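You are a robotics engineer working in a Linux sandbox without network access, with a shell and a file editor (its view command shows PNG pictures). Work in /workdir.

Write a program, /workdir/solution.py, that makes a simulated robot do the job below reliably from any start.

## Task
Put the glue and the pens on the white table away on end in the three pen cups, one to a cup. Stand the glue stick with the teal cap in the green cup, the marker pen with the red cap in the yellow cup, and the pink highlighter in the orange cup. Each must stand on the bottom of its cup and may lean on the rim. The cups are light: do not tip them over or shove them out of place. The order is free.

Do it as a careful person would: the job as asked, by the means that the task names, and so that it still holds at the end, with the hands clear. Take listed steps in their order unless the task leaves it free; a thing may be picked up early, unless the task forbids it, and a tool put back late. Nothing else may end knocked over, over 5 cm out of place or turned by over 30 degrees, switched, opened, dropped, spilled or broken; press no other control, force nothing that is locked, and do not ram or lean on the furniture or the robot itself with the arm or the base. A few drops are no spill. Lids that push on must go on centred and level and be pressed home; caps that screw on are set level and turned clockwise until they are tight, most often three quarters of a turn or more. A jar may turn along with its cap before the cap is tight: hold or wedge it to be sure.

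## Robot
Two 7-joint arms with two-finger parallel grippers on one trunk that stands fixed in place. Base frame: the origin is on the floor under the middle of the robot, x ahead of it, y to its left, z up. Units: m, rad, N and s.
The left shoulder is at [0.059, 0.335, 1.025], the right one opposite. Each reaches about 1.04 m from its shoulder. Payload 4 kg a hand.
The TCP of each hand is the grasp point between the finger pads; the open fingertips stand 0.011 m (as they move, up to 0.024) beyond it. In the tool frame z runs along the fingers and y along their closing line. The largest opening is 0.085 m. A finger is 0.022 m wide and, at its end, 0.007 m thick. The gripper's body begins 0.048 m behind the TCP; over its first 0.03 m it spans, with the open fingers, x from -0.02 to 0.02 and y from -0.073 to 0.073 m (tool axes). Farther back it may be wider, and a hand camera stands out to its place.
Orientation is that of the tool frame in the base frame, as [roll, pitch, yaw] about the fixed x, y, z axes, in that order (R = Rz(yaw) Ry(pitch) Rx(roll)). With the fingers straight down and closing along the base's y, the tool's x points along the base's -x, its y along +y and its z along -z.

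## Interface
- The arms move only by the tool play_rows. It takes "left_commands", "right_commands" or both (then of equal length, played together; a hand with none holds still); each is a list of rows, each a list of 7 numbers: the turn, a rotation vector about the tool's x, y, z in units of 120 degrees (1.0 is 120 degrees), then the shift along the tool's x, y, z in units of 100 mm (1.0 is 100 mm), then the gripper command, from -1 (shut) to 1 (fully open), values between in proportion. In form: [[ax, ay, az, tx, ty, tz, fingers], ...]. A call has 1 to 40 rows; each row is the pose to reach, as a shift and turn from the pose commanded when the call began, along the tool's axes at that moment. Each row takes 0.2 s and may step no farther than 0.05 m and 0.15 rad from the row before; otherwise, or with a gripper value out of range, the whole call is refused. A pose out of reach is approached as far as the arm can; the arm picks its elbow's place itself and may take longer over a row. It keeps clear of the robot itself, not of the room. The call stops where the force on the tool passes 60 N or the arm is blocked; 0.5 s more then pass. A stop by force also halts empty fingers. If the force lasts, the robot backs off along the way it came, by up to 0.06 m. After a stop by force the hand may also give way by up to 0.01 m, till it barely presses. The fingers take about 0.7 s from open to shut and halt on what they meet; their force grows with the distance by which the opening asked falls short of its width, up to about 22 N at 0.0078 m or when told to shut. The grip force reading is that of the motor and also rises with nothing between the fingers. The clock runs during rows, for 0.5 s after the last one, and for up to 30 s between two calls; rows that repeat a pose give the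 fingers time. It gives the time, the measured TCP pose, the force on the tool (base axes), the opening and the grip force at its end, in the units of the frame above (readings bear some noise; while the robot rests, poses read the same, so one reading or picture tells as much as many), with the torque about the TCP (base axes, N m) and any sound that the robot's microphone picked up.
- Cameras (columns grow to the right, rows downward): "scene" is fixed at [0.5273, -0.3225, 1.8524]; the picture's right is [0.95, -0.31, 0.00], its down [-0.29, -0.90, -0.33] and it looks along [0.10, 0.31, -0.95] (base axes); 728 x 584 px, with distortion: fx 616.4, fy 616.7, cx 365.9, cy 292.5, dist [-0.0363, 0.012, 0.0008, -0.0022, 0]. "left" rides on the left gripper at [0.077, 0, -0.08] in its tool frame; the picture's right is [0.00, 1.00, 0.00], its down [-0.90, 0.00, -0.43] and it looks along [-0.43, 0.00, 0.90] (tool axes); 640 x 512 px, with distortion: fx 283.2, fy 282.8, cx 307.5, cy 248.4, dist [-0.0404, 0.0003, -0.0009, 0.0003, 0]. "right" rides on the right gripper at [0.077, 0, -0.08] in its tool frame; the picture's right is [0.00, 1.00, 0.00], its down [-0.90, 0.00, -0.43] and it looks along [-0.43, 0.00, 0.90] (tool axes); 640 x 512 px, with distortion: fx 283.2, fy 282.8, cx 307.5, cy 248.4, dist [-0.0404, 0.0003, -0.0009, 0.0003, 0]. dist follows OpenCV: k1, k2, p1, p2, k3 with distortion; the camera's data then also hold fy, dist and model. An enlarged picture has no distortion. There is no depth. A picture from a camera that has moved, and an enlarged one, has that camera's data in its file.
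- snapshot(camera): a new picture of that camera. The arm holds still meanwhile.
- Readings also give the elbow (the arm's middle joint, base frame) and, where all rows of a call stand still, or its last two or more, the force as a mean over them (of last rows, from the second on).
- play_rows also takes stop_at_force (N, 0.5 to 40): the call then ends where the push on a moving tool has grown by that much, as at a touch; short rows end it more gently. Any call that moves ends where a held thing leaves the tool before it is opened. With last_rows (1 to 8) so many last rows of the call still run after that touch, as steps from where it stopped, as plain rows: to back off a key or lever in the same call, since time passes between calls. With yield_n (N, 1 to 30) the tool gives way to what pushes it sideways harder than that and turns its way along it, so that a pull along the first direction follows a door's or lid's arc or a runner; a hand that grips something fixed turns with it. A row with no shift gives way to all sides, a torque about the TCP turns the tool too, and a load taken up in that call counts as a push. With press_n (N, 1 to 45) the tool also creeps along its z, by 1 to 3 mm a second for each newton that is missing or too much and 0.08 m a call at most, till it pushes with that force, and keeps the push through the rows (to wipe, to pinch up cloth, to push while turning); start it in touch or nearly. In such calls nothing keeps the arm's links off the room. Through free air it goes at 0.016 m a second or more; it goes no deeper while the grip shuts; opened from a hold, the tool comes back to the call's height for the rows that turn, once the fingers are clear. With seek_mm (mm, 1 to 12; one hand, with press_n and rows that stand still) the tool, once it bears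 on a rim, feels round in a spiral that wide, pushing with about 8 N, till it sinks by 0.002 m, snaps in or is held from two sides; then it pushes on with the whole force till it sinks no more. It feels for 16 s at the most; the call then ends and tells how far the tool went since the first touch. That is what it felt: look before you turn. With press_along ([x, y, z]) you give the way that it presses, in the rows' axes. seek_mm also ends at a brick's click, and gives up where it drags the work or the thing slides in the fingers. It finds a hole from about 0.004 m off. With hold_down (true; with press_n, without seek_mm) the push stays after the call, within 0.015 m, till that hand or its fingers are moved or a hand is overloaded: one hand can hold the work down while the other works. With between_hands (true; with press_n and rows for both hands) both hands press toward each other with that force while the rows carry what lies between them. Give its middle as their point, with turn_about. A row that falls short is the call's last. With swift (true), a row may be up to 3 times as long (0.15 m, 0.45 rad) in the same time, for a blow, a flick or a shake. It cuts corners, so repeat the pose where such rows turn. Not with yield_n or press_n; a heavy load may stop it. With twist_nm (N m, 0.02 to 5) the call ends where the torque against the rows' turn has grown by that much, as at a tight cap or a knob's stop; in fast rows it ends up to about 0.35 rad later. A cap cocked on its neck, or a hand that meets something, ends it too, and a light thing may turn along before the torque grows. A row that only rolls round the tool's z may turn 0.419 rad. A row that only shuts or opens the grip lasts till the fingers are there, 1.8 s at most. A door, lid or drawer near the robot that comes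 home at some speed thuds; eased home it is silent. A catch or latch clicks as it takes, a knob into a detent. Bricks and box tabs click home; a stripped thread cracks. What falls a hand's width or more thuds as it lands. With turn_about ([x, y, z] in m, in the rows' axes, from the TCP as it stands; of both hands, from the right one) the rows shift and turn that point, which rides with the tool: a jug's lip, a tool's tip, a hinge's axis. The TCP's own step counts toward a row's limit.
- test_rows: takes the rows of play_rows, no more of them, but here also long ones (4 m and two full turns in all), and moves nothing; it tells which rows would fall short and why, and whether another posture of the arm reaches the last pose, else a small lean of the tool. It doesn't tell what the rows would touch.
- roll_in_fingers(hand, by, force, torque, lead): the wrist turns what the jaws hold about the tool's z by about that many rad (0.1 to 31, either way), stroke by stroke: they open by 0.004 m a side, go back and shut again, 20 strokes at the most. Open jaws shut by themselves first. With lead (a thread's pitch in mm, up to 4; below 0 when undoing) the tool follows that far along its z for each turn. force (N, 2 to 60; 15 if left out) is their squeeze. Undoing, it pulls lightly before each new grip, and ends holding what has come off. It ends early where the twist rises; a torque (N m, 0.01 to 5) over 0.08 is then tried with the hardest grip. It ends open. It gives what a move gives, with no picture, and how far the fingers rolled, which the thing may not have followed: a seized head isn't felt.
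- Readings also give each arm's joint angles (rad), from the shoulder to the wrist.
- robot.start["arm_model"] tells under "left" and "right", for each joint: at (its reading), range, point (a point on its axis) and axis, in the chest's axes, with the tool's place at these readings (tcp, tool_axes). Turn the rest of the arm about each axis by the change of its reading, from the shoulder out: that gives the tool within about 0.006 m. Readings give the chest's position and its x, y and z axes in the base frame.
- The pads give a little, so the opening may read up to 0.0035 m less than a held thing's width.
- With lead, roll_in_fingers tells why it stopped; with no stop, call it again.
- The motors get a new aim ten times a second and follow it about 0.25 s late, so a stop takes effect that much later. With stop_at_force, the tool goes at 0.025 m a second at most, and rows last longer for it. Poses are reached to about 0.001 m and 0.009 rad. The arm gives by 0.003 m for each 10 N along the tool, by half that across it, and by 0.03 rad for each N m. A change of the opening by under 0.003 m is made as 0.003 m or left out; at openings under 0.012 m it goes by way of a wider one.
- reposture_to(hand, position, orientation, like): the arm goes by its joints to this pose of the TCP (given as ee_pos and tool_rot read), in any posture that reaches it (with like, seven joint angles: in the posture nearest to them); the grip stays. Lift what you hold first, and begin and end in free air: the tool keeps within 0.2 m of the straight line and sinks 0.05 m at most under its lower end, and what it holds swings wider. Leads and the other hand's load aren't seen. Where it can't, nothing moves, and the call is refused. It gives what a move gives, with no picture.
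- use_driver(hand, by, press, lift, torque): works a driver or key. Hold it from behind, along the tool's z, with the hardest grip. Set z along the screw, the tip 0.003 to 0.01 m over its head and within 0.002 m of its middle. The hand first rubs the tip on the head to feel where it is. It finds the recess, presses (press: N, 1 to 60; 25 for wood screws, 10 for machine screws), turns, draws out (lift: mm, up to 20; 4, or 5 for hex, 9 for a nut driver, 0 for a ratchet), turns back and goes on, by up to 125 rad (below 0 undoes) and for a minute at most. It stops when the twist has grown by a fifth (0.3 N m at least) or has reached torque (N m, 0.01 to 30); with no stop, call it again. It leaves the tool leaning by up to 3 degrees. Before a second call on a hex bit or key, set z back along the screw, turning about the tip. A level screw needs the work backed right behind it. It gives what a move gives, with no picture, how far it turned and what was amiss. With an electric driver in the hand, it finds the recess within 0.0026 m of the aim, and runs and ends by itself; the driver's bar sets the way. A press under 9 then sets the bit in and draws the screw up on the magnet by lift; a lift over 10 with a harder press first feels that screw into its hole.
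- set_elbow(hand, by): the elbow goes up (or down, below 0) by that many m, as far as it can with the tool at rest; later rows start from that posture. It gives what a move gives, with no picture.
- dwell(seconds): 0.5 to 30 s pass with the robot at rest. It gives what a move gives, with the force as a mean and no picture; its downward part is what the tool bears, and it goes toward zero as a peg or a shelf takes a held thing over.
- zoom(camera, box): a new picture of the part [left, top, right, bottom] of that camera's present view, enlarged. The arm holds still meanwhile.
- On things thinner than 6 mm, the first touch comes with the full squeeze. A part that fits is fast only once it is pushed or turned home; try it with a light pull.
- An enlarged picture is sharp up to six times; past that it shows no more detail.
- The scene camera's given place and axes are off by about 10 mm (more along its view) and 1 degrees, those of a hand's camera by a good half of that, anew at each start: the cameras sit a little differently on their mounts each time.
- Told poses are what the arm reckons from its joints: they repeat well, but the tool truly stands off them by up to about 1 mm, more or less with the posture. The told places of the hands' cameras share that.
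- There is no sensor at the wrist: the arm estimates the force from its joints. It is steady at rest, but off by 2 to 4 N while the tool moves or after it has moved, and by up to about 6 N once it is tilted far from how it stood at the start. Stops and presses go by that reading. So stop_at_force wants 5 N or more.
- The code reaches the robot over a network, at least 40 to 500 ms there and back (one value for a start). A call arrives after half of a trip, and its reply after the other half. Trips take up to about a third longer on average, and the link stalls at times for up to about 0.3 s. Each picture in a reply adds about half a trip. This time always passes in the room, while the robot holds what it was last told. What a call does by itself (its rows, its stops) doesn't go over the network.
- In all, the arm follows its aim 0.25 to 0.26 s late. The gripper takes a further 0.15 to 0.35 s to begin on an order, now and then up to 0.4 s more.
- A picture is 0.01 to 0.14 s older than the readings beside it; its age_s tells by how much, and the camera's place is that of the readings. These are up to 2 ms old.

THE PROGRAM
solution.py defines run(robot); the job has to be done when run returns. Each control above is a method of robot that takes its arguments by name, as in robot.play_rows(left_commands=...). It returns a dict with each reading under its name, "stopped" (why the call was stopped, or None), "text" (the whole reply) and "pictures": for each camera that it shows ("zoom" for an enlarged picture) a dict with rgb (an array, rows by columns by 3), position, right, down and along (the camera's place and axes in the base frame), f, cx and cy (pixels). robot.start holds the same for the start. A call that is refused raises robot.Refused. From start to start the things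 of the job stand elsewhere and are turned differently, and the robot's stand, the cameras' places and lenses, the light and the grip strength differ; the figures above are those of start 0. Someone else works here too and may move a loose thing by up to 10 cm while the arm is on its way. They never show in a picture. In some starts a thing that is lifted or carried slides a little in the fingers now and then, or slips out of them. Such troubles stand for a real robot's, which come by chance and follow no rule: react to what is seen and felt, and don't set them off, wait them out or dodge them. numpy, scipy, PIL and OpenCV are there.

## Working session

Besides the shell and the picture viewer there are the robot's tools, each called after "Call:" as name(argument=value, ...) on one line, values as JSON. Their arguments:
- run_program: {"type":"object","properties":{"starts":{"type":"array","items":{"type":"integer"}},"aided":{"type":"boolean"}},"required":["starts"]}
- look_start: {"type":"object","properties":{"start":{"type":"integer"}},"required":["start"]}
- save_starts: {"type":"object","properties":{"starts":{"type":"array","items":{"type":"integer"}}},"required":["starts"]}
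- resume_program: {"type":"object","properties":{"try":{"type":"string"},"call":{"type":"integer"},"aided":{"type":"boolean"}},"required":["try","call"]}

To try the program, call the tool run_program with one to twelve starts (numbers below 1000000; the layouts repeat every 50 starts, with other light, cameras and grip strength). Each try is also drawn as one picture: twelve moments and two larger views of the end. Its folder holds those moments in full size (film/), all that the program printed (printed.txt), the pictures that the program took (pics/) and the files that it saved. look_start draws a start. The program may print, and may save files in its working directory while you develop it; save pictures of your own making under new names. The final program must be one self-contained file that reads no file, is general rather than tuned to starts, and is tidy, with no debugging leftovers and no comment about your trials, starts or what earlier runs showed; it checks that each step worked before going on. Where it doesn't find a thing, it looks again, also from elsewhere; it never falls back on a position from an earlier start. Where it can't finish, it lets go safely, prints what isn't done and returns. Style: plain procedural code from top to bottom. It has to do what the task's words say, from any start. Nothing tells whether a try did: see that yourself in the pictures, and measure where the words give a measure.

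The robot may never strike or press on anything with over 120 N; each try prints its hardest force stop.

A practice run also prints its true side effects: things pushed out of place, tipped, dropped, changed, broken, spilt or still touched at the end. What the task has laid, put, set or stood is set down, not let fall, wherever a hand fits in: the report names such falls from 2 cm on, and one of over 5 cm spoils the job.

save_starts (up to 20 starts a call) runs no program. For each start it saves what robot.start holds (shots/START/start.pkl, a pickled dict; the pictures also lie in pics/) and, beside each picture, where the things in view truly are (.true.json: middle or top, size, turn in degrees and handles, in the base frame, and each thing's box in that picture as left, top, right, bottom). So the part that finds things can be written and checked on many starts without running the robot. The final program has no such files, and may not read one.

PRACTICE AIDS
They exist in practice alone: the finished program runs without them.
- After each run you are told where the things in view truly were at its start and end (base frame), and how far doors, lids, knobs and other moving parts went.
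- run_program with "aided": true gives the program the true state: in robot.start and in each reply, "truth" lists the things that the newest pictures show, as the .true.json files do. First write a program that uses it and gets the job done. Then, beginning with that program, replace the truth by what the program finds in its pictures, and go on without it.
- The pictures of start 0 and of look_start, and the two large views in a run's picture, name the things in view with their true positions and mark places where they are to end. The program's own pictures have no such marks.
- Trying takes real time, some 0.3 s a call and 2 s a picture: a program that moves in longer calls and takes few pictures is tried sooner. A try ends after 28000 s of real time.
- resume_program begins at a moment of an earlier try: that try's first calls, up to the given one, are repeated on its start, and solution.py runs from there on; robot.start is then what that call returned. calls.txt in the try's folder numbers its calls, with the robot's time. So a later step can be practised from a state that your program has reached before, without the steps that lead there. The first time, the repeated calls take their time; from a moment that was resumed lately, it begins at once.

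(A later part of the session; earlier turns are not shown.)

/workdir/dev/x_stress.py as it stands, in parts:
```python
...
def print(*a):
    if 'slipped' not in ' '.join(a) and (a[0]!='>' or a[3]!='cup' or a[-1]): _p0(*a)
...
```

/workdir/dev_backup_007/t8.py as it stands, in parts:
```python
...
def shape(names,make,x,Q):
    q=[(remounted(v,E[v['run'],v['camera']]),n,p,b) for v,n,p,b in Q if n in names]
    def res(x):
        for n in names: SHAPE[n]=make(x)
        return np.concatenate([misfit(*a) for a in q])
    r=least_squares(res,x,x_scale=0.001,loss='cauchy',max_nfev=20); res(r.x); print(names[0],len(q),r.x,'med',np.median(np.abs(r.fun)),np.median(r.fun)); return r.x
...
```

View /workdir/dev/v1.png

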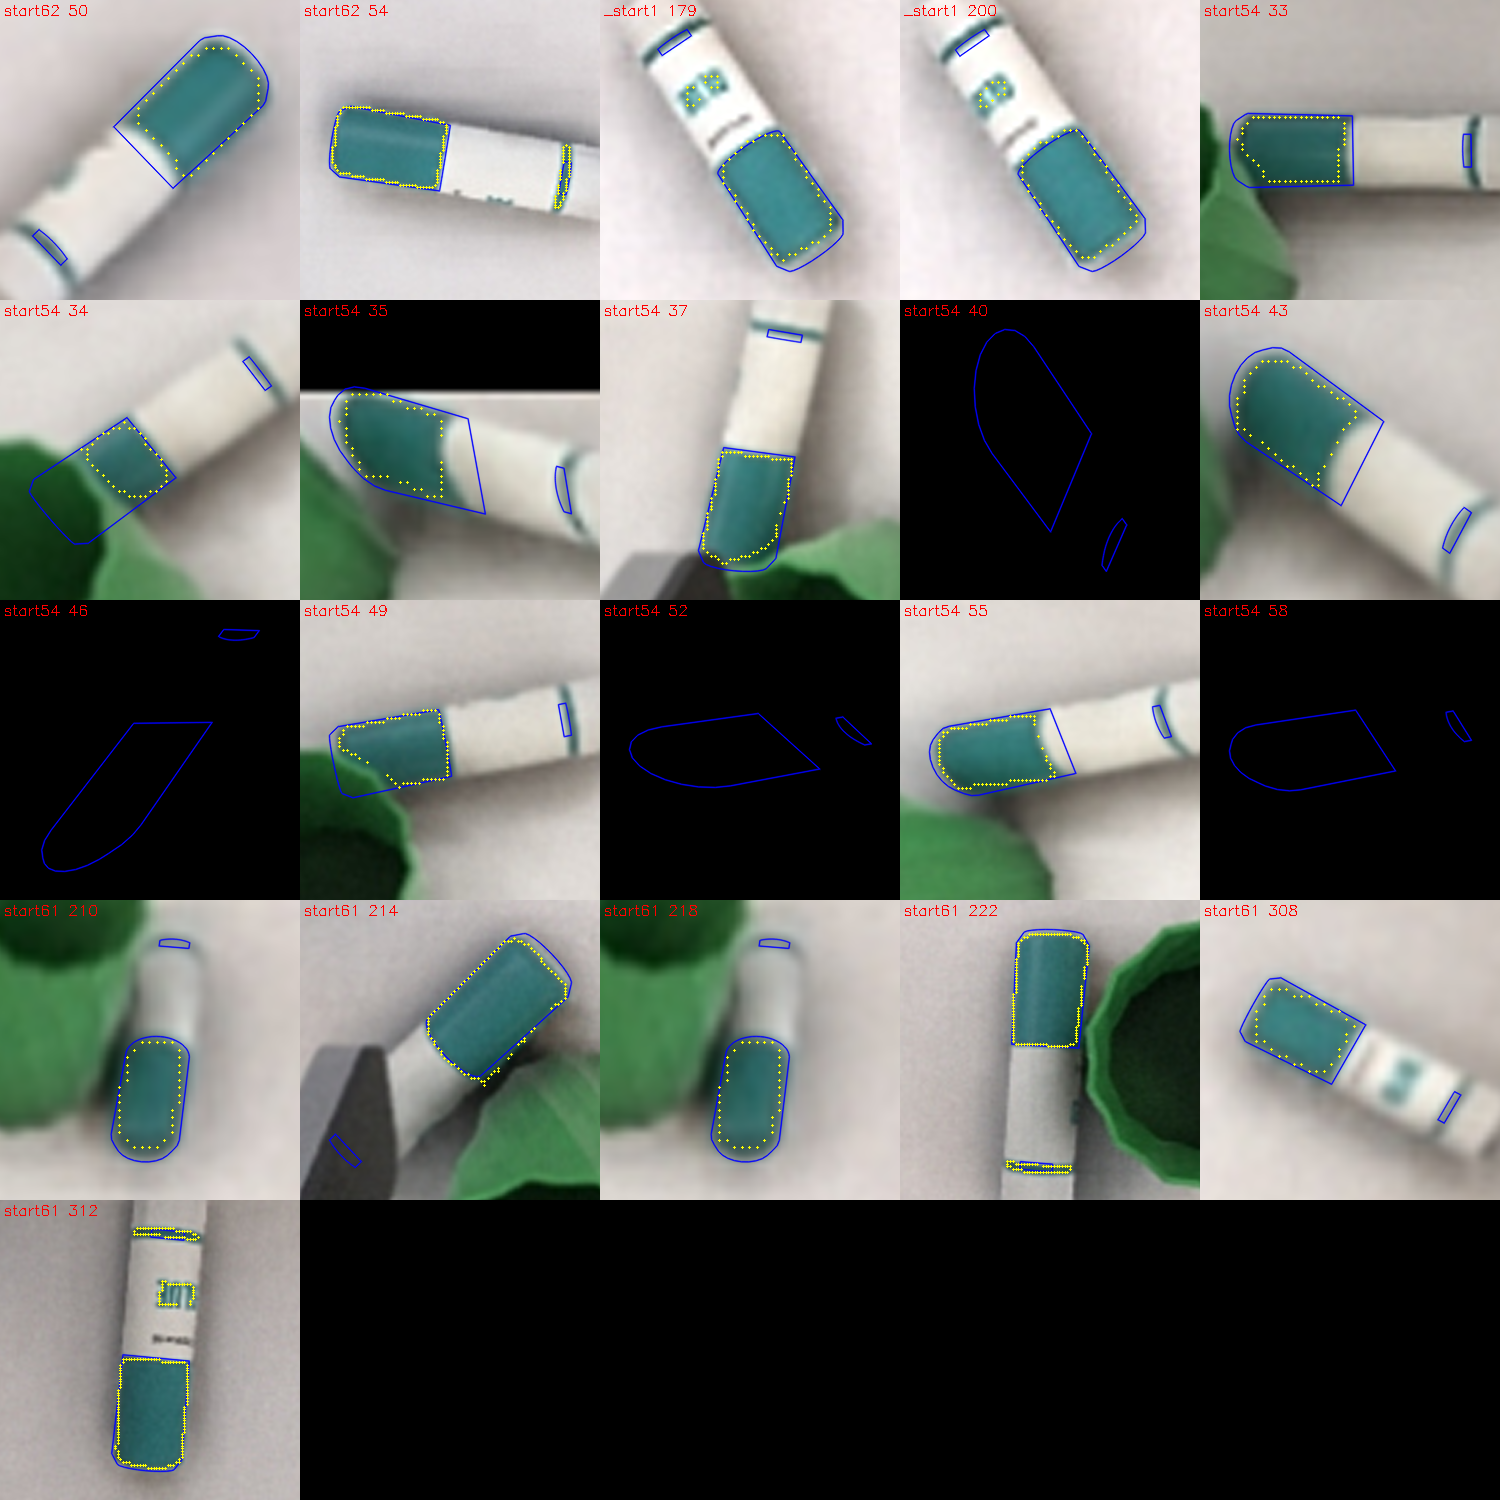

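```bash
cd /workdir && cat > solution.py <<'E'
import pickle, numpy as np, cv2
def run(robot):
    out=[]
    for cam in ('scene','left','right'):
        r=robot.snapshot(camera=cam); p=r['pictures'][cam]; out.append(('snapshot',{'camera':cam},r))
        for t in r['truth']:
            if t['name'] in ('glue stick','marker pen','highlighter'):
                v=np.array(t['centre'])-p['position']; q=np.array([v@p['right'],v@p['down'],v@p['along']]); u=q[:2]/q[2]*p['f']+[p['cx'],p['cy']]
                h=0.12*p['f']/q[2]; H,W=p['rgb'].shape[:2]
                if not(0<u[0]<W and 0<u[1]<H): continue
                box=[int(max(0,u[0]-h)),int(max(0,u[1]-h)),int(min(W,u[0]+h)),int(min(H,u[1]+h))]
                z=robot.zoom(camera=cam,box=box); out.append(('zoom',{'camera':cam,'box':box,'name':t['name']},z))
                if t['name']=='glue stick': zz=z['pictures']['zoom']; print(cam,box,zz['rgb'].shape,{k:(np.round(v,3).tolist() if k not in('model','camera') else v) for k,v in zz.items() if k!='rgb'}, np.round(p['along'],3), z['text'][:200])
    try: z=robot.zoom(camera='scene',box=[-20,-20,60,60]); print('outside ok',z['pictures']['zoom']['rgb'].shape)
    except robot.Refused as e: print(e)
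    try: z=robot.zoom(camera='scene',box=[20.5,20.5,30.2,30.2]); print('tiny ok',z['pictures']['zoom']['rgb'].shape)
    except robot.Refused as e: print(e)
    pickle.dump(out,open('log.pkl','wb'))
E
```

```text
(no output)
```

Call:
resume_program(try="runs/009_start54", call=33, aided=true)

```text
start 54: the program ran to its end; ended at 120 s after 14 calls; force stops 0; side effects: none; picture: runs/010_start54/film.png
truly, at the start (base frame, m): glue stick middle [0.718, 0.18, 0.818], turned 91.0 degrees; pen cup middle [0.745, 0.45, 0.815], turned 87.0 degrees; marker pen middle [0.745, -0.105, 0.779], turned -91.0 degrees; pen cup middle [0.815, -0.025, 0.815], turned -123.0 degrees; highlighter middle [0.723, -0.38, 0.778], turned -115.0 degrees; pen cup middle [0.762, -0.262, 0.815], turned -180.0 degrees
truly, at the end (base frame, m): glue stick middle [0.805, 0.399, 0.783], turned 11.0 degrees; pen cup middle [0.745, 0.45, 0.815], turned 87.0 degrees; marker pen middle [0.745, -0.105, 0.779], turned -91.0 degrees; pen cup middle [0.815, -0.025, 0.815], turned -123.0 degrees; highlighter middle [0.723, -0.38, 0.778], turned -115.0 degrees; pen cup middle [0.762, -0.262, 0.815], turned -180.0 degrees
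truly, parts that move: second filament printer home button slides from 0 (shut) to 3 (open) mm: -0 at the start, -0 to -0 on the way, -0 at the end; second filament printer heat button slides from 0 (shut) to 3 (open) mm: -0 at the start, -0 to -0 on the way, -0 at the end; second filament printer feed button slides from 0 (shut) to 3 (open) mm: -0 at the start, -0 to -0 on the way, -0 at the end; second filament printer print button slides from 0 (shut) to 3 (open) mm: -0 at the start, -0 to -0 on the way, -0 at the end; second filament printer stop button slides from 0 (shut) to 3 (open) mm: -0 at the start, -0 to -0 on the way, -0 at the end; second filament printer file button slides from 0 (shut) to 3 (open) mm: -0 at the start, -0 to -0 on the way, -0 at the end; second filament printer second levelling wheel turns from -90 (shut) to 90 (open) degrees: 0 at the start, 0 to 0 on the way, 0 at the end; laser printer toner door turns from 0 (shut) to 88 (open) degrees: -0 at the start, -0 to -0 on the way, -0 at the end
scene [101, 190, 235, 324] (581, 728, 3) {'position': [0.23, -0.077, 1.937], 'right': [0.196, -0.981, 0.0], 'down': [-0.874, -0.175, -0.453], 'along': [0.444, 0.089, -0.891], 'f': 3202.0, 'cx': 1221.0, 'cy': 445.0, 'age_s': 0.049} [ 0.444  0.089 -0.891] 4.32 times; it has an f, cx and cy of its own
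left [135, 109, 273, 246] (512, 640, 3) {'position': [0.507, 0.356, 1.232], 'right': [-0.477, -0.879, 0.001], 'down': [-0.852, 0.462, -0.248], 'along': [0.218, -0.12, -0.969], 'f': 1030.3, 'cx': 704.6, 'cy': 520.5, 'age_s': 0.027} [ 0.218 -0.12  -0.969] 3.64 times; it has an f, cx and cy of its own
right [0, 0, 114, 70] (512, 640, 3) {'position': [0.507, -0.357, 1.23], 'right': [0.478, -0.879, -0.002], 'down': [-0.851, -0.462, -0.251], 'along': [0.22, 0.121, -0.968], 'f': 1310.6, 'cx': 1569.5, 'cy': 1317.4, 'age_s': 0.029} [ 0.22   0.121 -0.968] 4.63 times; it has an f, cx and cy of its own
-20 is not a number from 0 to 728
tiny ok (581, 728, 3)
```

```bash
cd /workdir && cat dev/p_head.py && cat dev/p_see.py
```

```text
"""Stands the glue stick, the marker pen and the highlighter in their pen cups."""
import cv2
import numpy as np
from scipy.ndimage import maximum_filter1d
from scipy.optimize import least_squares
from scipy.spatial.transform import Rotation
from scipy.stats import theilslopes

HANDS = ("left", "right")
CAMERAS = ("scene",) + HANDS
JOBS = {"glue stick": "green cup", "marker pen": "yellow cup", "highlighter": "orange cup"}
CUPS = tuple(JOBS.values())
UP = np.array([0.0, 0.0, 1.0])

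# The table: its height, the free strip in front of the printers, and the corner that the computer takes up.
TABLE = 0.77
FREE_DEPTH = 0.26
COMPUTER_DEPTH, COMPUTER_SIDE = 0.135, -0.665
HOVER_HEIGHT, FREE_HEIGHT = 0.96, 1.12
CARRY_RISES = (0.015, 0.045, 0.08, 0.113, 0.165)

# The things. A shape lists the coloured parts, each as rings: (place along the axis, radius, share that can show).
CUP_HEIGHT, CUP_RADIUS, CUP_FLOOR = 0.09, 0.033, 0.004
RIM = TABLE + CUP_HEIGHT
LENGTH = {"glue stick": 0.097, "marker pen": 0.135, "highlighter": 0.122, **dict.fromkeys(CUPS, CUP_HEIGHT)}
RADIUS = {"glue stick": 0.0124, "marker pen": 0.0085, "highlighter": 0.008}
GRIP_DEPTH = {"glue stick": 0.017, "marker pen": 0.040, "highlighter": 0.035}
SHAPE = {"glue stick": [[(0.011, 0.0116, 0.5), (0.046, 0.0124, 1), (0.0493, 0.0103, 1)],
                        [(-0.0313, 0.012, 0.15), (-0.0288, 0.012, 0.15)]],
         "marker pen": [[(0.0208, 0.0092, 0.5), (0.063, 0.0092, 1), (0.0672, 0.0075, 1)],
                        [(-0.0675, 0.0082, 1), (-0.06, 0.0082, 0.5)]],
         "highlighter": [[(-0.0527, 0.0083, 0.5), (0.015, 0.0083, 0.5)],
                         [(0.019, 0.0088, 0.5), (0.0575, 0.0088, 1), (0.061, 0.0064, 1)]],
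         **dict.fromkeys(CUPS, [[(-CUP_HEIGHT / 2, CUP_RADIUS, 1), (CUP_HEIGHT / 2, CUP_RADIUS, 1)]])}
# Hue from and to (degrees), saturation from and to.
COLOUR = {"green cup": (110, 150, 0.28, 1), "yellow cup": (35, 52, 0.45, 1), "orange cup": (12, 29, 0.45, 1),
          "glue stick": (168, 194, 0.22, 1), "marker pen": (-7, 10, 0.36, 1), "highlighter": (-35, -5, 0.17, 0.5)}
BORDER_INSET = 0.6

# The hands. A lookout of the left hand is (lean, heading, x, y, z); the right hand's is its mirror image.
FULL_OPENING = 0.085
PADS = np.array([0.0, 0.0, 0.015])
WRIST_BACK, WRIST_REACH = 0.31, 0.728
REST = (0.7, -0.5, 0.50, 0.36, 1.12)
LOOKOUTS = ((0.55, -1.2, 0.66, 0.36, 1.06), (0.75, 0.9, 0.63, 0.05, 1.04))
SPARE_LOOKOUTS = ((0.6, 0.0, 0.66, 0.40, 1.06), (0.6, 0.0, 0.66, 0.12, 1.06))
MOST_TRIES = 20


# ---------------------------------------------------------------- seeing

def develop(camera, picture):
    """A view: the picture without distortion, white-balanced and split into blobs of each thing's colour."""
    lens = np.array([[picture["f"], 0, picture["cx"]], [0, picture["fy"], picture["cy"]], [0, 0, 1]])
    rgb = cv2.GaussianBlur(cv2.undistort(picture["rgb"], lens, np.array(picture["dist"])).astype(np.float32), (3, 3), 0)
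    pale = rgb[rgb.min(2) >= 0.68 * rgb.max(2)]
    white = np.median(pale[pale.min(1) >= 0.8 * np.percentile(pale.min(1), 97)], 0)
    hue, saturation, value = cv2.split(cv2.cvtColor(rgb / white, cv2.COLOR_RGB2HSV))
    view = {"camera": camera, "lens": lens, "size": np.array(hue.shape[::-1]), "position": np.array(picture["position"]),
            "axes": np.column_stack([picture[k] for k in ("right", "down", "along")]),
            "white": (value > 0.6) & (saturation < 0.12), "blobs": {}, "away": {}}
    for name, (first, last, least, most) in COLOUR.items():
        mask = ((hue - first) % 360 < last - first) & (saturation > least) & (saturation <= most) & (value > 0.08)
        contours = cv2.findContours(mask.astype(np.uint8), cv2.RETR_EXTERNAL, cv2.CHAIN_APPROX_NONE)[0]
        contours = sorted((c for c in contours if cv2.contourArea(c) >= 4), key=cv2.contourArea, reverse=True)
        view["blobs"][name] = [outer_border(c) for c in contours[:20]]
        view["away"][name] = cv2.distanceTransform((~mask).astype(np.uint8), cv2.DIST_L2, 3)
    return view


def outer_border(contour):
    hull = cv2.convexHull(contour)
    return np.array([p for p in contour[:, 0].tolist() if cv2.pointPolygonTest(hull, p, True) < 1], float)


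def remounted(view, error):
    """The view with its camera shifted and turned by the error of its mount."""
    return {**view, "position": view["position"] + view["axes"] @ error[:3], "axes": view["axes"] @ turn(error[3:])}


def project(view, points):
    seen = (points - view["position"]) @ view["axes"] @ view["lens"].T
    return seen[..., :2] / np.maximum(seen[..., 2:], 0.01)


def in_frame(view, pixels):
    return ((pixels > 1) & (pixels < view["size"] - 2)).all(-1)


def point_at(view, pixel, height):
    ray = view["axes"] @ np.linalg.solve(view["lens"], np.append(pixel, 1))
    return view["position"] + ray * (height - view["position"][2]) / min(ray[2], -1e-3)


def grain(view, point):
    """The length on the table that one pixel covers at that point."""
    sight = view["position"] - point
    return sight @ sight / max(sight[2], 0.01) / view["lens"][0, 0]


def outlines(view, name, pose):
    """The convex outline that each coloured part of the thing would have in the view."""
    centre, axis = pose
    across = unit(np.cross(axis, view["position"] - centre))
    facing, result = np.cross(across, axis), []
    for rings in SHAPE[name]:
        place, radius, share = np.array(rings).T[..., None, None]
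        angle = share * np.linspace(-np.pi, np.pi, 25)[:, None]
        flat = project(view, centre + place * axis + radius * (np.cos(angle) * facing + np.sin(angle) * across)).reshape(-1, 2)
        result.append(flat[cv2.convexHull(flat.astype(np.float32), returnPoints=False)[:, 0]])
    return result


def misfit(view, name, pose, border):
    """How many pixels each border point lies outside the thing's outlines (below zero: inside)."""
    gaps = []
    for corners in outlines(view, name, pose):
        sides = np.roll(corners, -1, 0) - corners
        long = np.linalg.norm(sides, axis=1) > 1e-3
        normals = unit(sides[long, ::-1] * [1, -1])
        gaps.append((border @ normals.T - (corners[long] * normals).sum(1)).max(1, initial=-999))
    return np.min(gaps, 0) + BORDER_INSET


def tempered(gaps, scale):
    """Misfits for least squares, with little weight on those far beyond the scale."""
    return scale * np.sign(gaps) * np.sqrt(np.log1p((gaps / scale) ** 2) * 40 / len(gaps))


def match(view, name, pose):
    """Compares the thing at that pose with the blobs that lie on it.

    Gives their border, the shares of it that are on the thing's outline and beyond it, and the share of the outline that shows.
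    """
    blobs, nothing = view["blobs"][name], {"border": [], "on": 0, "beyond": 1, "shown": 0}
    if not blobs or (pose[0] - view["position"]) @ view["axes"][:, 2] < 0.03:
        return nothing
    slack = 1.5 + 0.0015 * view["lens"][0, 0] / np.linalg.norm(pose[0] - view["position"])
    border, owner = np.vstack(blobs), np.repeat(np.arange(len(blobs)), [len(b) for b in blobs])
    gaps = misfit(view, name, pose, border)
    keep = np.isin(owner, owner[gaps < slack]) & in_frame(view, border)
    if keep.sum() < 15:
        return nothing
    samples = []
    for corners in outlines(view, name, pose):
        closed = np.vstack([corners, corners[:1]])
        length = np.append(0, np.cumsum(np.linalg.norm(np.diff(closed, axis=0), axis=1)))
        samples.append(np.column_stack([np.interp(np.arange(length[-1] + 1), length, column) for column in closed.T]))
    samples = np.vstack(samples)
    column, row = np.round(samples[in_frame(view, samples)]).astype(int).T
    return {"border": border[keep][::1 + keep.sum() // 120], "on": np.mean(np.abs(gaps[keep]) < slack),
            "beyond": np.mean(gaps[keep] > slack), "shown": np.sum(view["away"][name][row, column] < slack) / len(samples)}


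def fit(view, name, pose_of, guess, spread):
    """Moves the thing onto its blobs. pose_of makes a pose of the figures, which are expected within spread of the guess."""
    figures, spread = np.array(guess, float), np.array(spread)
    for scale in (4, 1):
        border = match(view, name, pose_of(figures))["border"]
        if len(border):
            figures = least_squares(lambda f: np.append(tempered(misfit(view, name, pose_of(f), border), scale), (f - guess) / spread),
                                    figures, x_scale=spread, ftol=1e-4, max_nfev=20).x
    return figures, match(view, name, pose_of(figures))


def resting(name, lying, figures):
    """The pose of a thing on the table, from its x, y and heading."""
    if lying:
        return np.append(figures[:2], TABLE + RADIUS[name]), heading(figures[2])
    return np.append(figures[:2], TABLE + LENGTH[name] / 2), UP


def resting_figures(pose):
    return np.append(pose[0][:2], np.arctan2(pose[1][1], pose[1][0]))


def locate(view, name, edge, known=None):
    """The thing's pose on the table, or None. A part of it must show at the known pose, or most of it elsewhere."""
    best, found = 0.62, None
    if known is not None:
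        lying = not upright(known)
        figures, result = fit(view, name, lambda f: resting(name, lying, f), resting_figures(known), (0.004, 0.004, 0.08))
        if (np.linalg.norm(figures[:2] - known[0][:2]) < 0.012 and result["beyond"] < 0.15 and result["on"] > 0.5
                and result["shown"] > (0.2 if name in CUPS else 0.45)):
            best, found = max(best, result["on"] * result["shown"] + 0.04), resting(name, lying, figures)
    place = np.mean(SHAPE[name][0], 0)[0]
    for blob in view["blobs"][name][:4]:
        for lying in (False, True) if name == "glue stick" else (name in JOBS,):
            spot = point_at(view, blob.mean(0), TABLE + (RADIUS[name] if lying else LENGTH[name] / 2 + place))
            if not (-0.02 < table_depth(edge, spot) < 0.33 and abs(spot[1]) < 0.7 and grain(view, spot) < 0.0045):
                continue
            guesses = [np.append((spot - lying * place * heading(a))[:2], a) for a in np.radians(np.arange(0, 360 if lying else 1, 15))]
            guesses.sort(key=lambda g: -match(view, name, resting(name, lying, g))["shown"])
            for guess in guesses[:3]:
                figures, result = fit(view, name, lambda f: resting(name, lying, f), guess, (0.05, 0.05, 1))
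                if result["on"] * result["shown"] > best:
                    best, found = result["on"] * result["shown"], resting(name, lying, figures)
    return found


def front_edge(views):
    """The table's front edge, where the floor gives way to white, as x at y = 0 and its slope."""
    xs, ys, found = np.arange(0.4, 0.9, 0.002), np.arange(-0.5, 0.5, 0.02), []
    for view in views:
        pixels = project(view, np.stack(np.broadcast_arrays(xs, ys[:, None], TABLE), -1))
        inside = in_frame(view, pixels)
        column, row = np.round(np.where(inside[..., None], pixels, 0)).astype(int).transpose(2, 0, 1)
        step = cv2.filter2D(np.where(inside, 2.0 * view["white"][row, column] - 1, 0), -1, np.repeat([[-1.0, 1.0]], 20, 1))
        found += [(xs[s.argmax()], y) for y, s in zip(ys, step) if s.max() > 36]
    return tuple(theilslopes(*np.array(found).T, method="joint"))[1::-1] if len(found) > 20 else None


def mount_errors(views, edge):
    """How each camera sits on its mount, from making all the views agree on where the things are."""
    sightings, first = [], {}
    for name in COLOUR:
        seen = [(view, pose) for view in views for pose in [locate(view, name, edge)] if pose is not None]
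        if len(seen) > 1:
            middle = np.median([pose[0] for _, pose in seen], 0)
            seen = [(view, pose) for view, pose in seen if np.linalg.norm(pose[0] - middle) < 0.05]
        if len(seen) > 1:
            first[name] = min(seen, key=lambda s: grain(s[0], middle))[1]
            sightings += [(view, name, match(view, name, pose)["border"]) for view, pose in seen]
    spread = np.repeat([0.012, 0.016] + [0.005, 0.008] * 2, 3)

    def disagreement(figures, scale):
        errors = dict(zip(CAMERAS, figures[:18].reshape(3, 6)))
        poses = {name: resting(name, not upright(first[name]), f) for name, f in zip(first, figures[18:].reshape(-1, 3))}
        return np.concatenate([2 * figures[:18] / spread] + [
            tempered(misfit(remounted(view, errors[view["camera"]]), name, poses[name], border), scale)
            for view, name, border in sightings])

    figures = np.append(np.zeros(18), [resting_figures(pose) for pose in first.values()])
    for scale in (10, 1.5):
        figures = least_squares(disagreement, figures, args=(scale,), x_scale=0.01, ftol=1e-4, max_nfev=15).x
    return dict(zip(CAMERAS, figures[:18].reshape(3, 6)))


def shifted(hold, figures):
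    """The hold after the thing has slid along itself, across itself and sideways, and swung between the pads."""
    foot, down = hold
    swing = turn(np.array([0, figures[3], 0]))
    return PADS + swing @ (foot - PADS + figures[0] * down + figures[1] * np.cross([0, 1, 0], down)) + [0, figures[2], 0], swing @ down


def seen_hold(view, name, hold, end, pos, rot):
    """How the thing sits in the fingers, as the hand's own camera shows it, or None."""
    def pose_of(figures):
        foot, down = shifted(hold, figures)
        return pos + rot @ (foot - down * LENGTH[name] / 2), end * rot @ down

    figures, result = fit(view, name, pose_of, np.zeros(4), (0.004, 0.001, 0.002, 0.15))
    return shifted(hold, figures * [1, 1, 0, 1]) if result["on"] * result["shown"] > 0.4 else None


def shows_in_cup(view, name, cup):
    """Tells whether the thing's colour shows in the mouth of the cup."""
    top = np.append(cup[0][:2], TABLE + LENGTH[name] - 0.01)
    return any(np.linalg.norm(point_at(view, blob.mean(0), top[2]) - top) < 0.045 for blob in view["blobs"][name])
```

```bash
cd /workdir && cat dev/p_main.py && cat dev/p_move.py
```

```text
# ---------------------------------------------------------------- looking about

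def apart(name, pose, other):
    """How far the thing's ends lie apart in the two poses."""
    return np.linalg.norm(pose[0] - other[0]) + LENGTH[name] / 2 * np.linalg.norm(np.cross(pose[1], other[1]))


def observe(world, view):
    """Brings the known poses up to date, and notes in the view what it shows on the table and in the cups."""
    view["on table"], view["in cup"] = set(), set()
    for name in COLOUR:
        if name == world["held"]:
            continue
        if JOBS.get(name) in world["pose"] and shows_in_cup(view, name, world["pose"][JOBS[name]]):
            view["in cup"].add(name)
            if name in world["done"]:
                continue
        known = world["pose"].get(name)
        pose = locate(view, name, world["edge"], known)
        if pose is None or any(np.linalg.norm(pose[0][:2] - world["pose"][cup][0][:2]) < CUP_RADIUS
                               for cup in CUPS if cup != name and cup in world["pose"]):
            continue
        view["on table"].add(name)
        world["done"].discard(name)
        fineness = grain(view, pose[0])
        if known is None or fineness <= world["grain"][name] or apart(name, pose, known) > 0.004 + 3 * fineness:
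            world["pose"][name], world["grain"][name] = pose, fineness
    return view


def photograph(world, camera):
    return develop(camera, world["robot"].snapshot(camera=camera)["pictures"][camera])


def look(world, camera):
    return observe(world, remounted(photograph(world, camera), world["mount"][camera]))


def spot(world, hand, names):
    """Looks with the hand's camera, then with the others, for things on the table; gives the first view and whether all showed."""
    views, missing = [], set(names)
    for camera in sorted(CAMERAS, key=lambda camera: camera != hand):
        views.append(look(world, camera))
        missing -= views[-1]["on table"]
        if not missing:
            break
    return views[0], not missing


def survey(world):
    """Views the table from several places to find its edge, the errors of the cameras' mounts and the things."""
    views = [develop(camera, picture) for camera, picture in world["robot"].start["pictures"].items()]
    for hand in HANDS:
        stand_at(world, hand, REST)
    for lookouts in (LOOKOUTS, SPARE_LOOKOUTS):
        for hand in HANDS:
            views += [photograph(world, hand) for lookout in lookouts + (REST,) if stand_at(world, hand, lookout)]
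        views.append(photograph(world, "scene"))
        world["edge"] = front_edge(views)
        if world["edge"] is not None:
            break
    else:
        print("The table could not be made out.")
        return False
    world["mount"] = mount_errors(views, world["edge"])
    views = [remounted(view, world["mount"][view["camera"]]) for view in views]
    world["edge"] = front_edge(views) or world["edge"]
    for view in views:
        observe(world, view)
    return True


def look_around(world):
    """Looks from more and more places until all things are accounted for; gives those that stand or lie on the table."""
    found, in_cup = set(), []
    for camera, lookout in [(camera, None) for camera in CAMERAS] + [(hand, l) for l in LOOKOUTS + SPARE_LOOKOUTS for hand in HANDS]:
        if lookout is None or stand_at(world, camera, lookout):
            view = look(world, camera)
            found |= view["on table"]
            in_cup += view["in cup"]
        if lookout is not None:
            stand_at(world, camera, REST)
        stowed = {name for name in JOBS if name not in found and in_cup.count(name) >= (1 if name in world["done"] else 4)}
        if found | stowed == set(COLOUR):
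            break
    world["done"] = stowed
    for name in stowed:
        world["pose"].pop(name, None)
    return found


# ---------------------------------------------------------------- the job

def next_plans(world, found):
    """Plans for the next move, the best first: a thing that is easy to put away, or else one to bring to a handier spot."""
    def weighed(name, for_cup):
        before = [plan for plan in world["tried"] if plan["name"] == name and plan["for cup"] == for_cup]
        plans = plans_for(world, name, for_cup)
        for plan in plans:
            plan["cost"] += 2 * sum((plan["hand"], plan["style"]) == (old["hand"], old["style"]) for old in before)
            plan["cost"] += 0 if for_cup else 9 + 4 * len(before)
        return sorted(plans, key=lambda plan: plan["cost"])

    todo = [name for name, cup in JOBS.items()
            if {name, cup} <= found and sum(plan["name"] == name for plan in world["tried"]) < MOST_TRIES]
    hard = []
    for name in todo:
        plans = weighed(name, True)
        if plans and plans[0]["cost"] < 9:
            return plans
        hard += plans
    return sorted(hard + [plan for name in todo for plan in weighed(name, False)], key=lambda plan: plan["cost"])


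def go_above(world, plan):
    """Brings the hand above the thing; tells whether the arm can follow the plan from there."""
    hand = plan["hand"]
    pos, rot = grasp(plan["name"], world["pose"][plan["name"]], plan["style"])[:2]
    top = overhead(world, hand, pos, rot)
    joints = follow(world["arm"][hand], plan["joints"][None], np.linspace(pos, top, 6)[None], np.tile(rot, (1, 6, 1, 1)))[0][0]
    down = [(np.append(pos[:2], HOVER_HEIGHT), rot), (pos, rot)]
    return reposture(world, hand, top, rot, joints) and any(can_follow(world, hand, down + path) for path in plan["paths"][:6])


def descend(world, hand, pos, rot):
    """Moves over a place and gently down to it; tells whether nothing was in the way."""
    above = np.append(pos[:2], tool_pose(world, hand)[0][2])
    move(world, hand, [(above, rot), (pos, rot)], step=0.005, stop_at_force=12)
    return np.linalg.norm(tool_pose(world, hand)[0] - pos) < 0.005


def pick_up(world, plan):
    """Goes down onto the thing, looking at it twice on the way, and grips it; gives the style of the grip, or None."""
    name, hand, style = plan["name"], plan["hand"], plan["style"]
    pos, rot, _, opening = grasp(name, world["pose"][name], style)
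    world["opening"][hand] = opening
    free = move(world, hand, [(np.append(pos[:2], HOVER_HEIGHT), rot)])
    for rise in (0.025, 0):
        old = world["pose"][name]
        if not free:
            break
        if not spot(world, hand, [name])[1] or apart(name, old, world["pose"][name]) > 0.025:
            print("The", name, "is not where it was.")
            return None
        style = {**style, "end": style["end"] * np.sign(old[1] @ world["pose"][name][1])}
        if not np.isfinite(grasp_cost(world, hand, name, style, 0.002)):
            print("The", name, "needs another grip than planned.")
            return None
        pos, rot = grasp(name, world["pose"][name], style)[:2]
        free = descend(world, hand, pos + rise * UP, rot)
    if not free:
        print("The hand met something on its way to the", name + ".")
        return None
    set_fingers(world, hand, 0)
    if abs(finger_gap(world, hand) - 2 * RADIUS[name]) > 0.005:
        print("The fingers missed the", name + ".")
        set_fingers(world, hand, opening)
        return None
    return style


def still_holds(world, hand, name):
    return finger_gap(world, hand) > RADIUS[name] and "left the tool" not in (world["reading"]["stopped"] or "")


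def checked_hold(world, plan, view, hold, end):
    """The hold as the view shows it, or None if the thing sits too badly to be stood in its cup."""
    seen = seen_hold(view, plan["name"], hold, end, *tool_pose(world, plan["hand"]))
    if seen is None:
        return hold if not plan["for cup"] or plan["name"] in world["put back"] else None
    if seen[1] @ hold[1] < np.cos(0.45) or (plan["for cup"] and seen[1][2] < 0.25):
        return None
    slid = seen[0] - hold[0]
    return seen if np.linalg.norm(np.cross(slid, hold[1])) > 0.005 or abs(slid @ hold[1]) > 0.008 else hold


def lower(world, hand, pos, rot):
    """Lowers the held thing till it bears on something; tells whether that is at the expected height."""
    descend(world, hand, pos + CARRY_RISES[0] * UP, rot)
    for _ in range(2):
        if 0.004 < tool_pose(world, hand)[0][2] - pos[2] < 0.025:
            move(world, hand, [(pos - 0.01 * UP, rot)], step=0.0015, stop_at_force=6)
    return tool_pose(world, hand)[0][2] - pos[2] < 0.012


def set_down(world, plan, pos, rot):
    """Lowers the thing onto its goal and lets go; if it doesn't stand as it should, raises it again. Tells which."""
    name, hand, cup = plan["name"], plan["hand"], JOBS[plan["name"]]
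    height, old = tool_pose(world, hand)[0][2], world["pose"][cup]
    stands = lower(world, hand, pos, rot)
    if not still_holds(world, hand, name):
        return False
    if stands and plan["for cup"]:
        stands = spot(world, hand, [cup])[1] and apart(cup, old, world["pose"][cup]) < 0.01
    if stands:
        set_fingers(world, hand, finger_gap(world, hand) + 0.008)
    else:
        move(world, hand, [(np.append(pos[:2], height), rot)], step=0.01)
    return stands


def put_back(world, hand, name, trail):
    """Takes the held thing back along the way that it came, and sets it down where it was."""
    print("The", name, "goes back onto the table.")
    world["put back"].add(name)
    move(world, hand, [(pos + 0.01 * UP, rot) for pos, rot in trail[:0:-1]])
    if still_holds(world, hand, name):
        move(world, hand, trail[:1], step=0.003, stop_at_force=8)
        set_fingers(world, hand, finger_gap(world, hand) + 0.012)


def carry(world, plan, style):
    """Lifts the gripped thing and sets it down at its goal, checking on the way how it sits and that the goal is still there."""
    name, hand, cup = plan["name"], plan["hand"], JOBS[plan["name"]]
    hold, (pos, rot) = grasp(name, world["pose"].pop(name), style)[2], tool_pose(world, hand)
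    trail = [(pos, rot), (lifted(world, name, hold, pos, rot), rot)]
    move(world, hand, trail[1:], step=0.008)
    for _ in range(6):
        if not still_holds(world, hand, name):
            break
        travelled = len(trail) > 2
        view, in_sight = spot(world, hand, [cup] if travelled else list(world["pose"]))
        hold, (pos, rot) = checked_hold(world, plan, view, hold, style["end"]), tool_pose(world, hand)
        if hold is None:
            break
        goals = cup_goals(world, name) if plan["for cup"] else plan["goals"]
        end_pos, end_rot = tool_for(hold, goals)
        off = np.linalg.norm(end_pos[:, :2] - pos[:2], axis=1) + 0.1 * np.linalg.norm(turn_vector(rot.T @ end_rot), axis=1)
        off[~np.isfinite(goal_costs(world, hand, name, hold, goals))] = np.inf
        if off.min() > 0.025:
            ways = carries(world, hand, name, hold, pos, rot, np.array(world["reading"][hand + "_joint angles"]), goals)
            path = next((path for _, path in ways if can_follow(world, hand, path)), None)
            if path is None:
                break
            arrived = move(world, hand, path[:-2])
            trail += path[:1 + np.argmin([np.linalg.norm(p - tool_pose(world, hand)[0]) for p, _ in path[:-2]])]
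            if not arrived:
                break
        elif (in_sight or not plan["for cup"]) and set_down(world, plan, end_pos[off.argmin()], end_rot[off.argmin()]):
            if plan["for cup"]:
                world["done"].add(name)
            return
    if still_holds(world, hand, name):
        put_back(world, hand, name, trail)
    else:
        print("The", name, "slipped out of the fingers.")


def attempt(world, plans):
    """Carries out the first of the plans that the arm can follow, and brings the hand back to rest."""
    for plan in plans[:3]:
        world["tried"].append(plan)
        if go_above(world, plan):
            style = pick_up(world, plan)
            if style is not None:
                world["held"] = plan["name"]
                carry(world, plan, style)
                world["held"] = None
            withdraw(world, plan["hand"])
            return
        stand_at(world, plan["hand"], REST)


def run(robot):
    world = {"robot": robot, "reading": robot.start, "arm": {hand: arm_chain(robot.start, hand) for hand in HANDS},
             "opening": dict.fromkeys(HANDS, FULL_OPENING), "pose": {}, "grain": {}, "held": None,
             "done": set(), "put back": set(), "tried": []}
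    plans = next_plans(world, look_around(world)) if survey(world) else []
    while plans:
        attempt(world, plans)
        plans = next_plans(world, look_around(world))
    for name, cup in JOBS.items():
        print("The", name, "stands in the" if name in world["done"] else "has NOT been put into the", cup + ".")


# ---------------------------------------------------------------- moving

def tool_pose(world, hand):
    reading = world["reading"]
    return np.array(reading[hand + "_ee_pos"]), Rotation.from_euler("xyz", reading[hand + "_tool_rot"]).as_matrix()


def finger_gap(world, hand):
    return world["reading"][hand + "_gripper_width"]


def rows_for(world, hand, path):
    pos, rot = tool_pose(world, hand)
    grip = float(np.clip(2 * world["opening"][hand] / FULL_OPENING - 1, -1, 1))
    return {hand + "_commands": [(turn_vector(rot.T @ r) / np.radians(120)).tolist() + (rot.T @ (p - pos) / 0.1).tolist() + [grip]
                                 for p, r in path]}


def can_follow(world, hand, path):
    return "would fall short" not in world["robot"].test_rows(**rows_for(world, hand, path))["text"]


def move(world, hand, path, step=0.03, **guard):
    """Takes the tool through the poses; tells whether it got to the last one."""
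    (pos, rot), poses = tool_pose(world, hand), []
    for p, r in path:
        twist = turn_vector(rot.T @ r)
        count = max(1, int(np.ceil(max(np.linalg.norm(p - pos) / step, np.linalg.norm(twist) / 0.13))))
        poses += [(pos + (p - pos) * k / count, rot @ turn(twist * k / count)) for k in range(1, count + 1)]
        pos, rot = p, r
    for first in range(0, len(poses), 40):
        rows = poses[first:first + 40]
        world["reading"] = world["robot"].play_rows(**rows_for(world, hand, rows), **guard)
        if world["reading"]["stopped"] or np.linalg.norm(tool_pose(world, hand)[0] - rows[-1][0]) > 0.006:
            return False
    return True


def set_fingers(world, hand, opening):
    world["opening"][hand] = opening
    move(world, hand, [tool_pose(world, hand)] * 3)


def overhead(world, hand, pos, rot):
    """A place in free air, above the given one but within easy reach and well off the printers."""
    top = np.array([pos[0] - max(0, table_depth(world["edge"], pos) - 0.12), pos[1], FREE_HEIGHT])
    wrist = top - WRIST_BACK * rot[:, 2] - world["arm"][hand]["point"][1]
    excess = np.linalg.norm(wrist[:2]) - np.sqrt(0.68 ** 2 - wrist[2] ** 2)
    return top - max(excess, 0) * unit(wrist * [1, 1, 0])


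def reposture(world, hand, pos, rot, joints):
    """Goes by the joints through free air; tells whether the arm got there."""
    angles = Rotation.from_matrix(rot).as_euler("xyz")
    try:
        world["reading"] = world["robot"].reposture_to(hand=hand, position=pos.tolist(), orientation=angles.tolist(), like=joints.tolist())
    except world["robot"].Refused:
        return False
    return np.linalg.norm(tool_pose(world, hand)[0] - pos) < 0.01


def stand_at(world, hand, lookout):
    """Takes the empty hand to a lookout, by its joints or else straight; tells whether it got there."""
    mirror = 1 if hand == "left" else -1
    lean, ahead, pos = lookout[0], heading(mirror * lookout[1]), np.array(lookout[2:]) * [1, mirror, 1]
    z, x = np.sin(lean) * ahead - np.cos(lean) * UP, np.cos(lean) * ahead + np.sin(lean) * UP
    rot = np.column_stack([x, np.cross(z, x), z])
    _, joints, cost = postures(world["arm"][hand], pos[None], rot[None])
    if any(reposture(world, hand, pos, rot, joints[k]) for k in np.argsort(cost)[:6:2]):
        return True
    return can_follow(world, hand, [(pos, rot)]) and move(world, hand, [(pos, rot)])


def withdraw(world, hand):
    """Takes the empty hand straight up, opens it and brings it to rest."""
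    pos, rot = tool_pose(world, hand)
    if pos[2] < HOVER_HEIGHT + 0.03:
        move(world, hand, [(np.append(pos[:2], max(pos[2] + 0.11, HOVER_HEIGHT)), rot)], step=0.02)
    world["opening"][hand] = FULL_OPENING
    move(world, hand, [(overhead(world, hand, pos, rot), rot)])
    stand_at(world, hand, REST)
```

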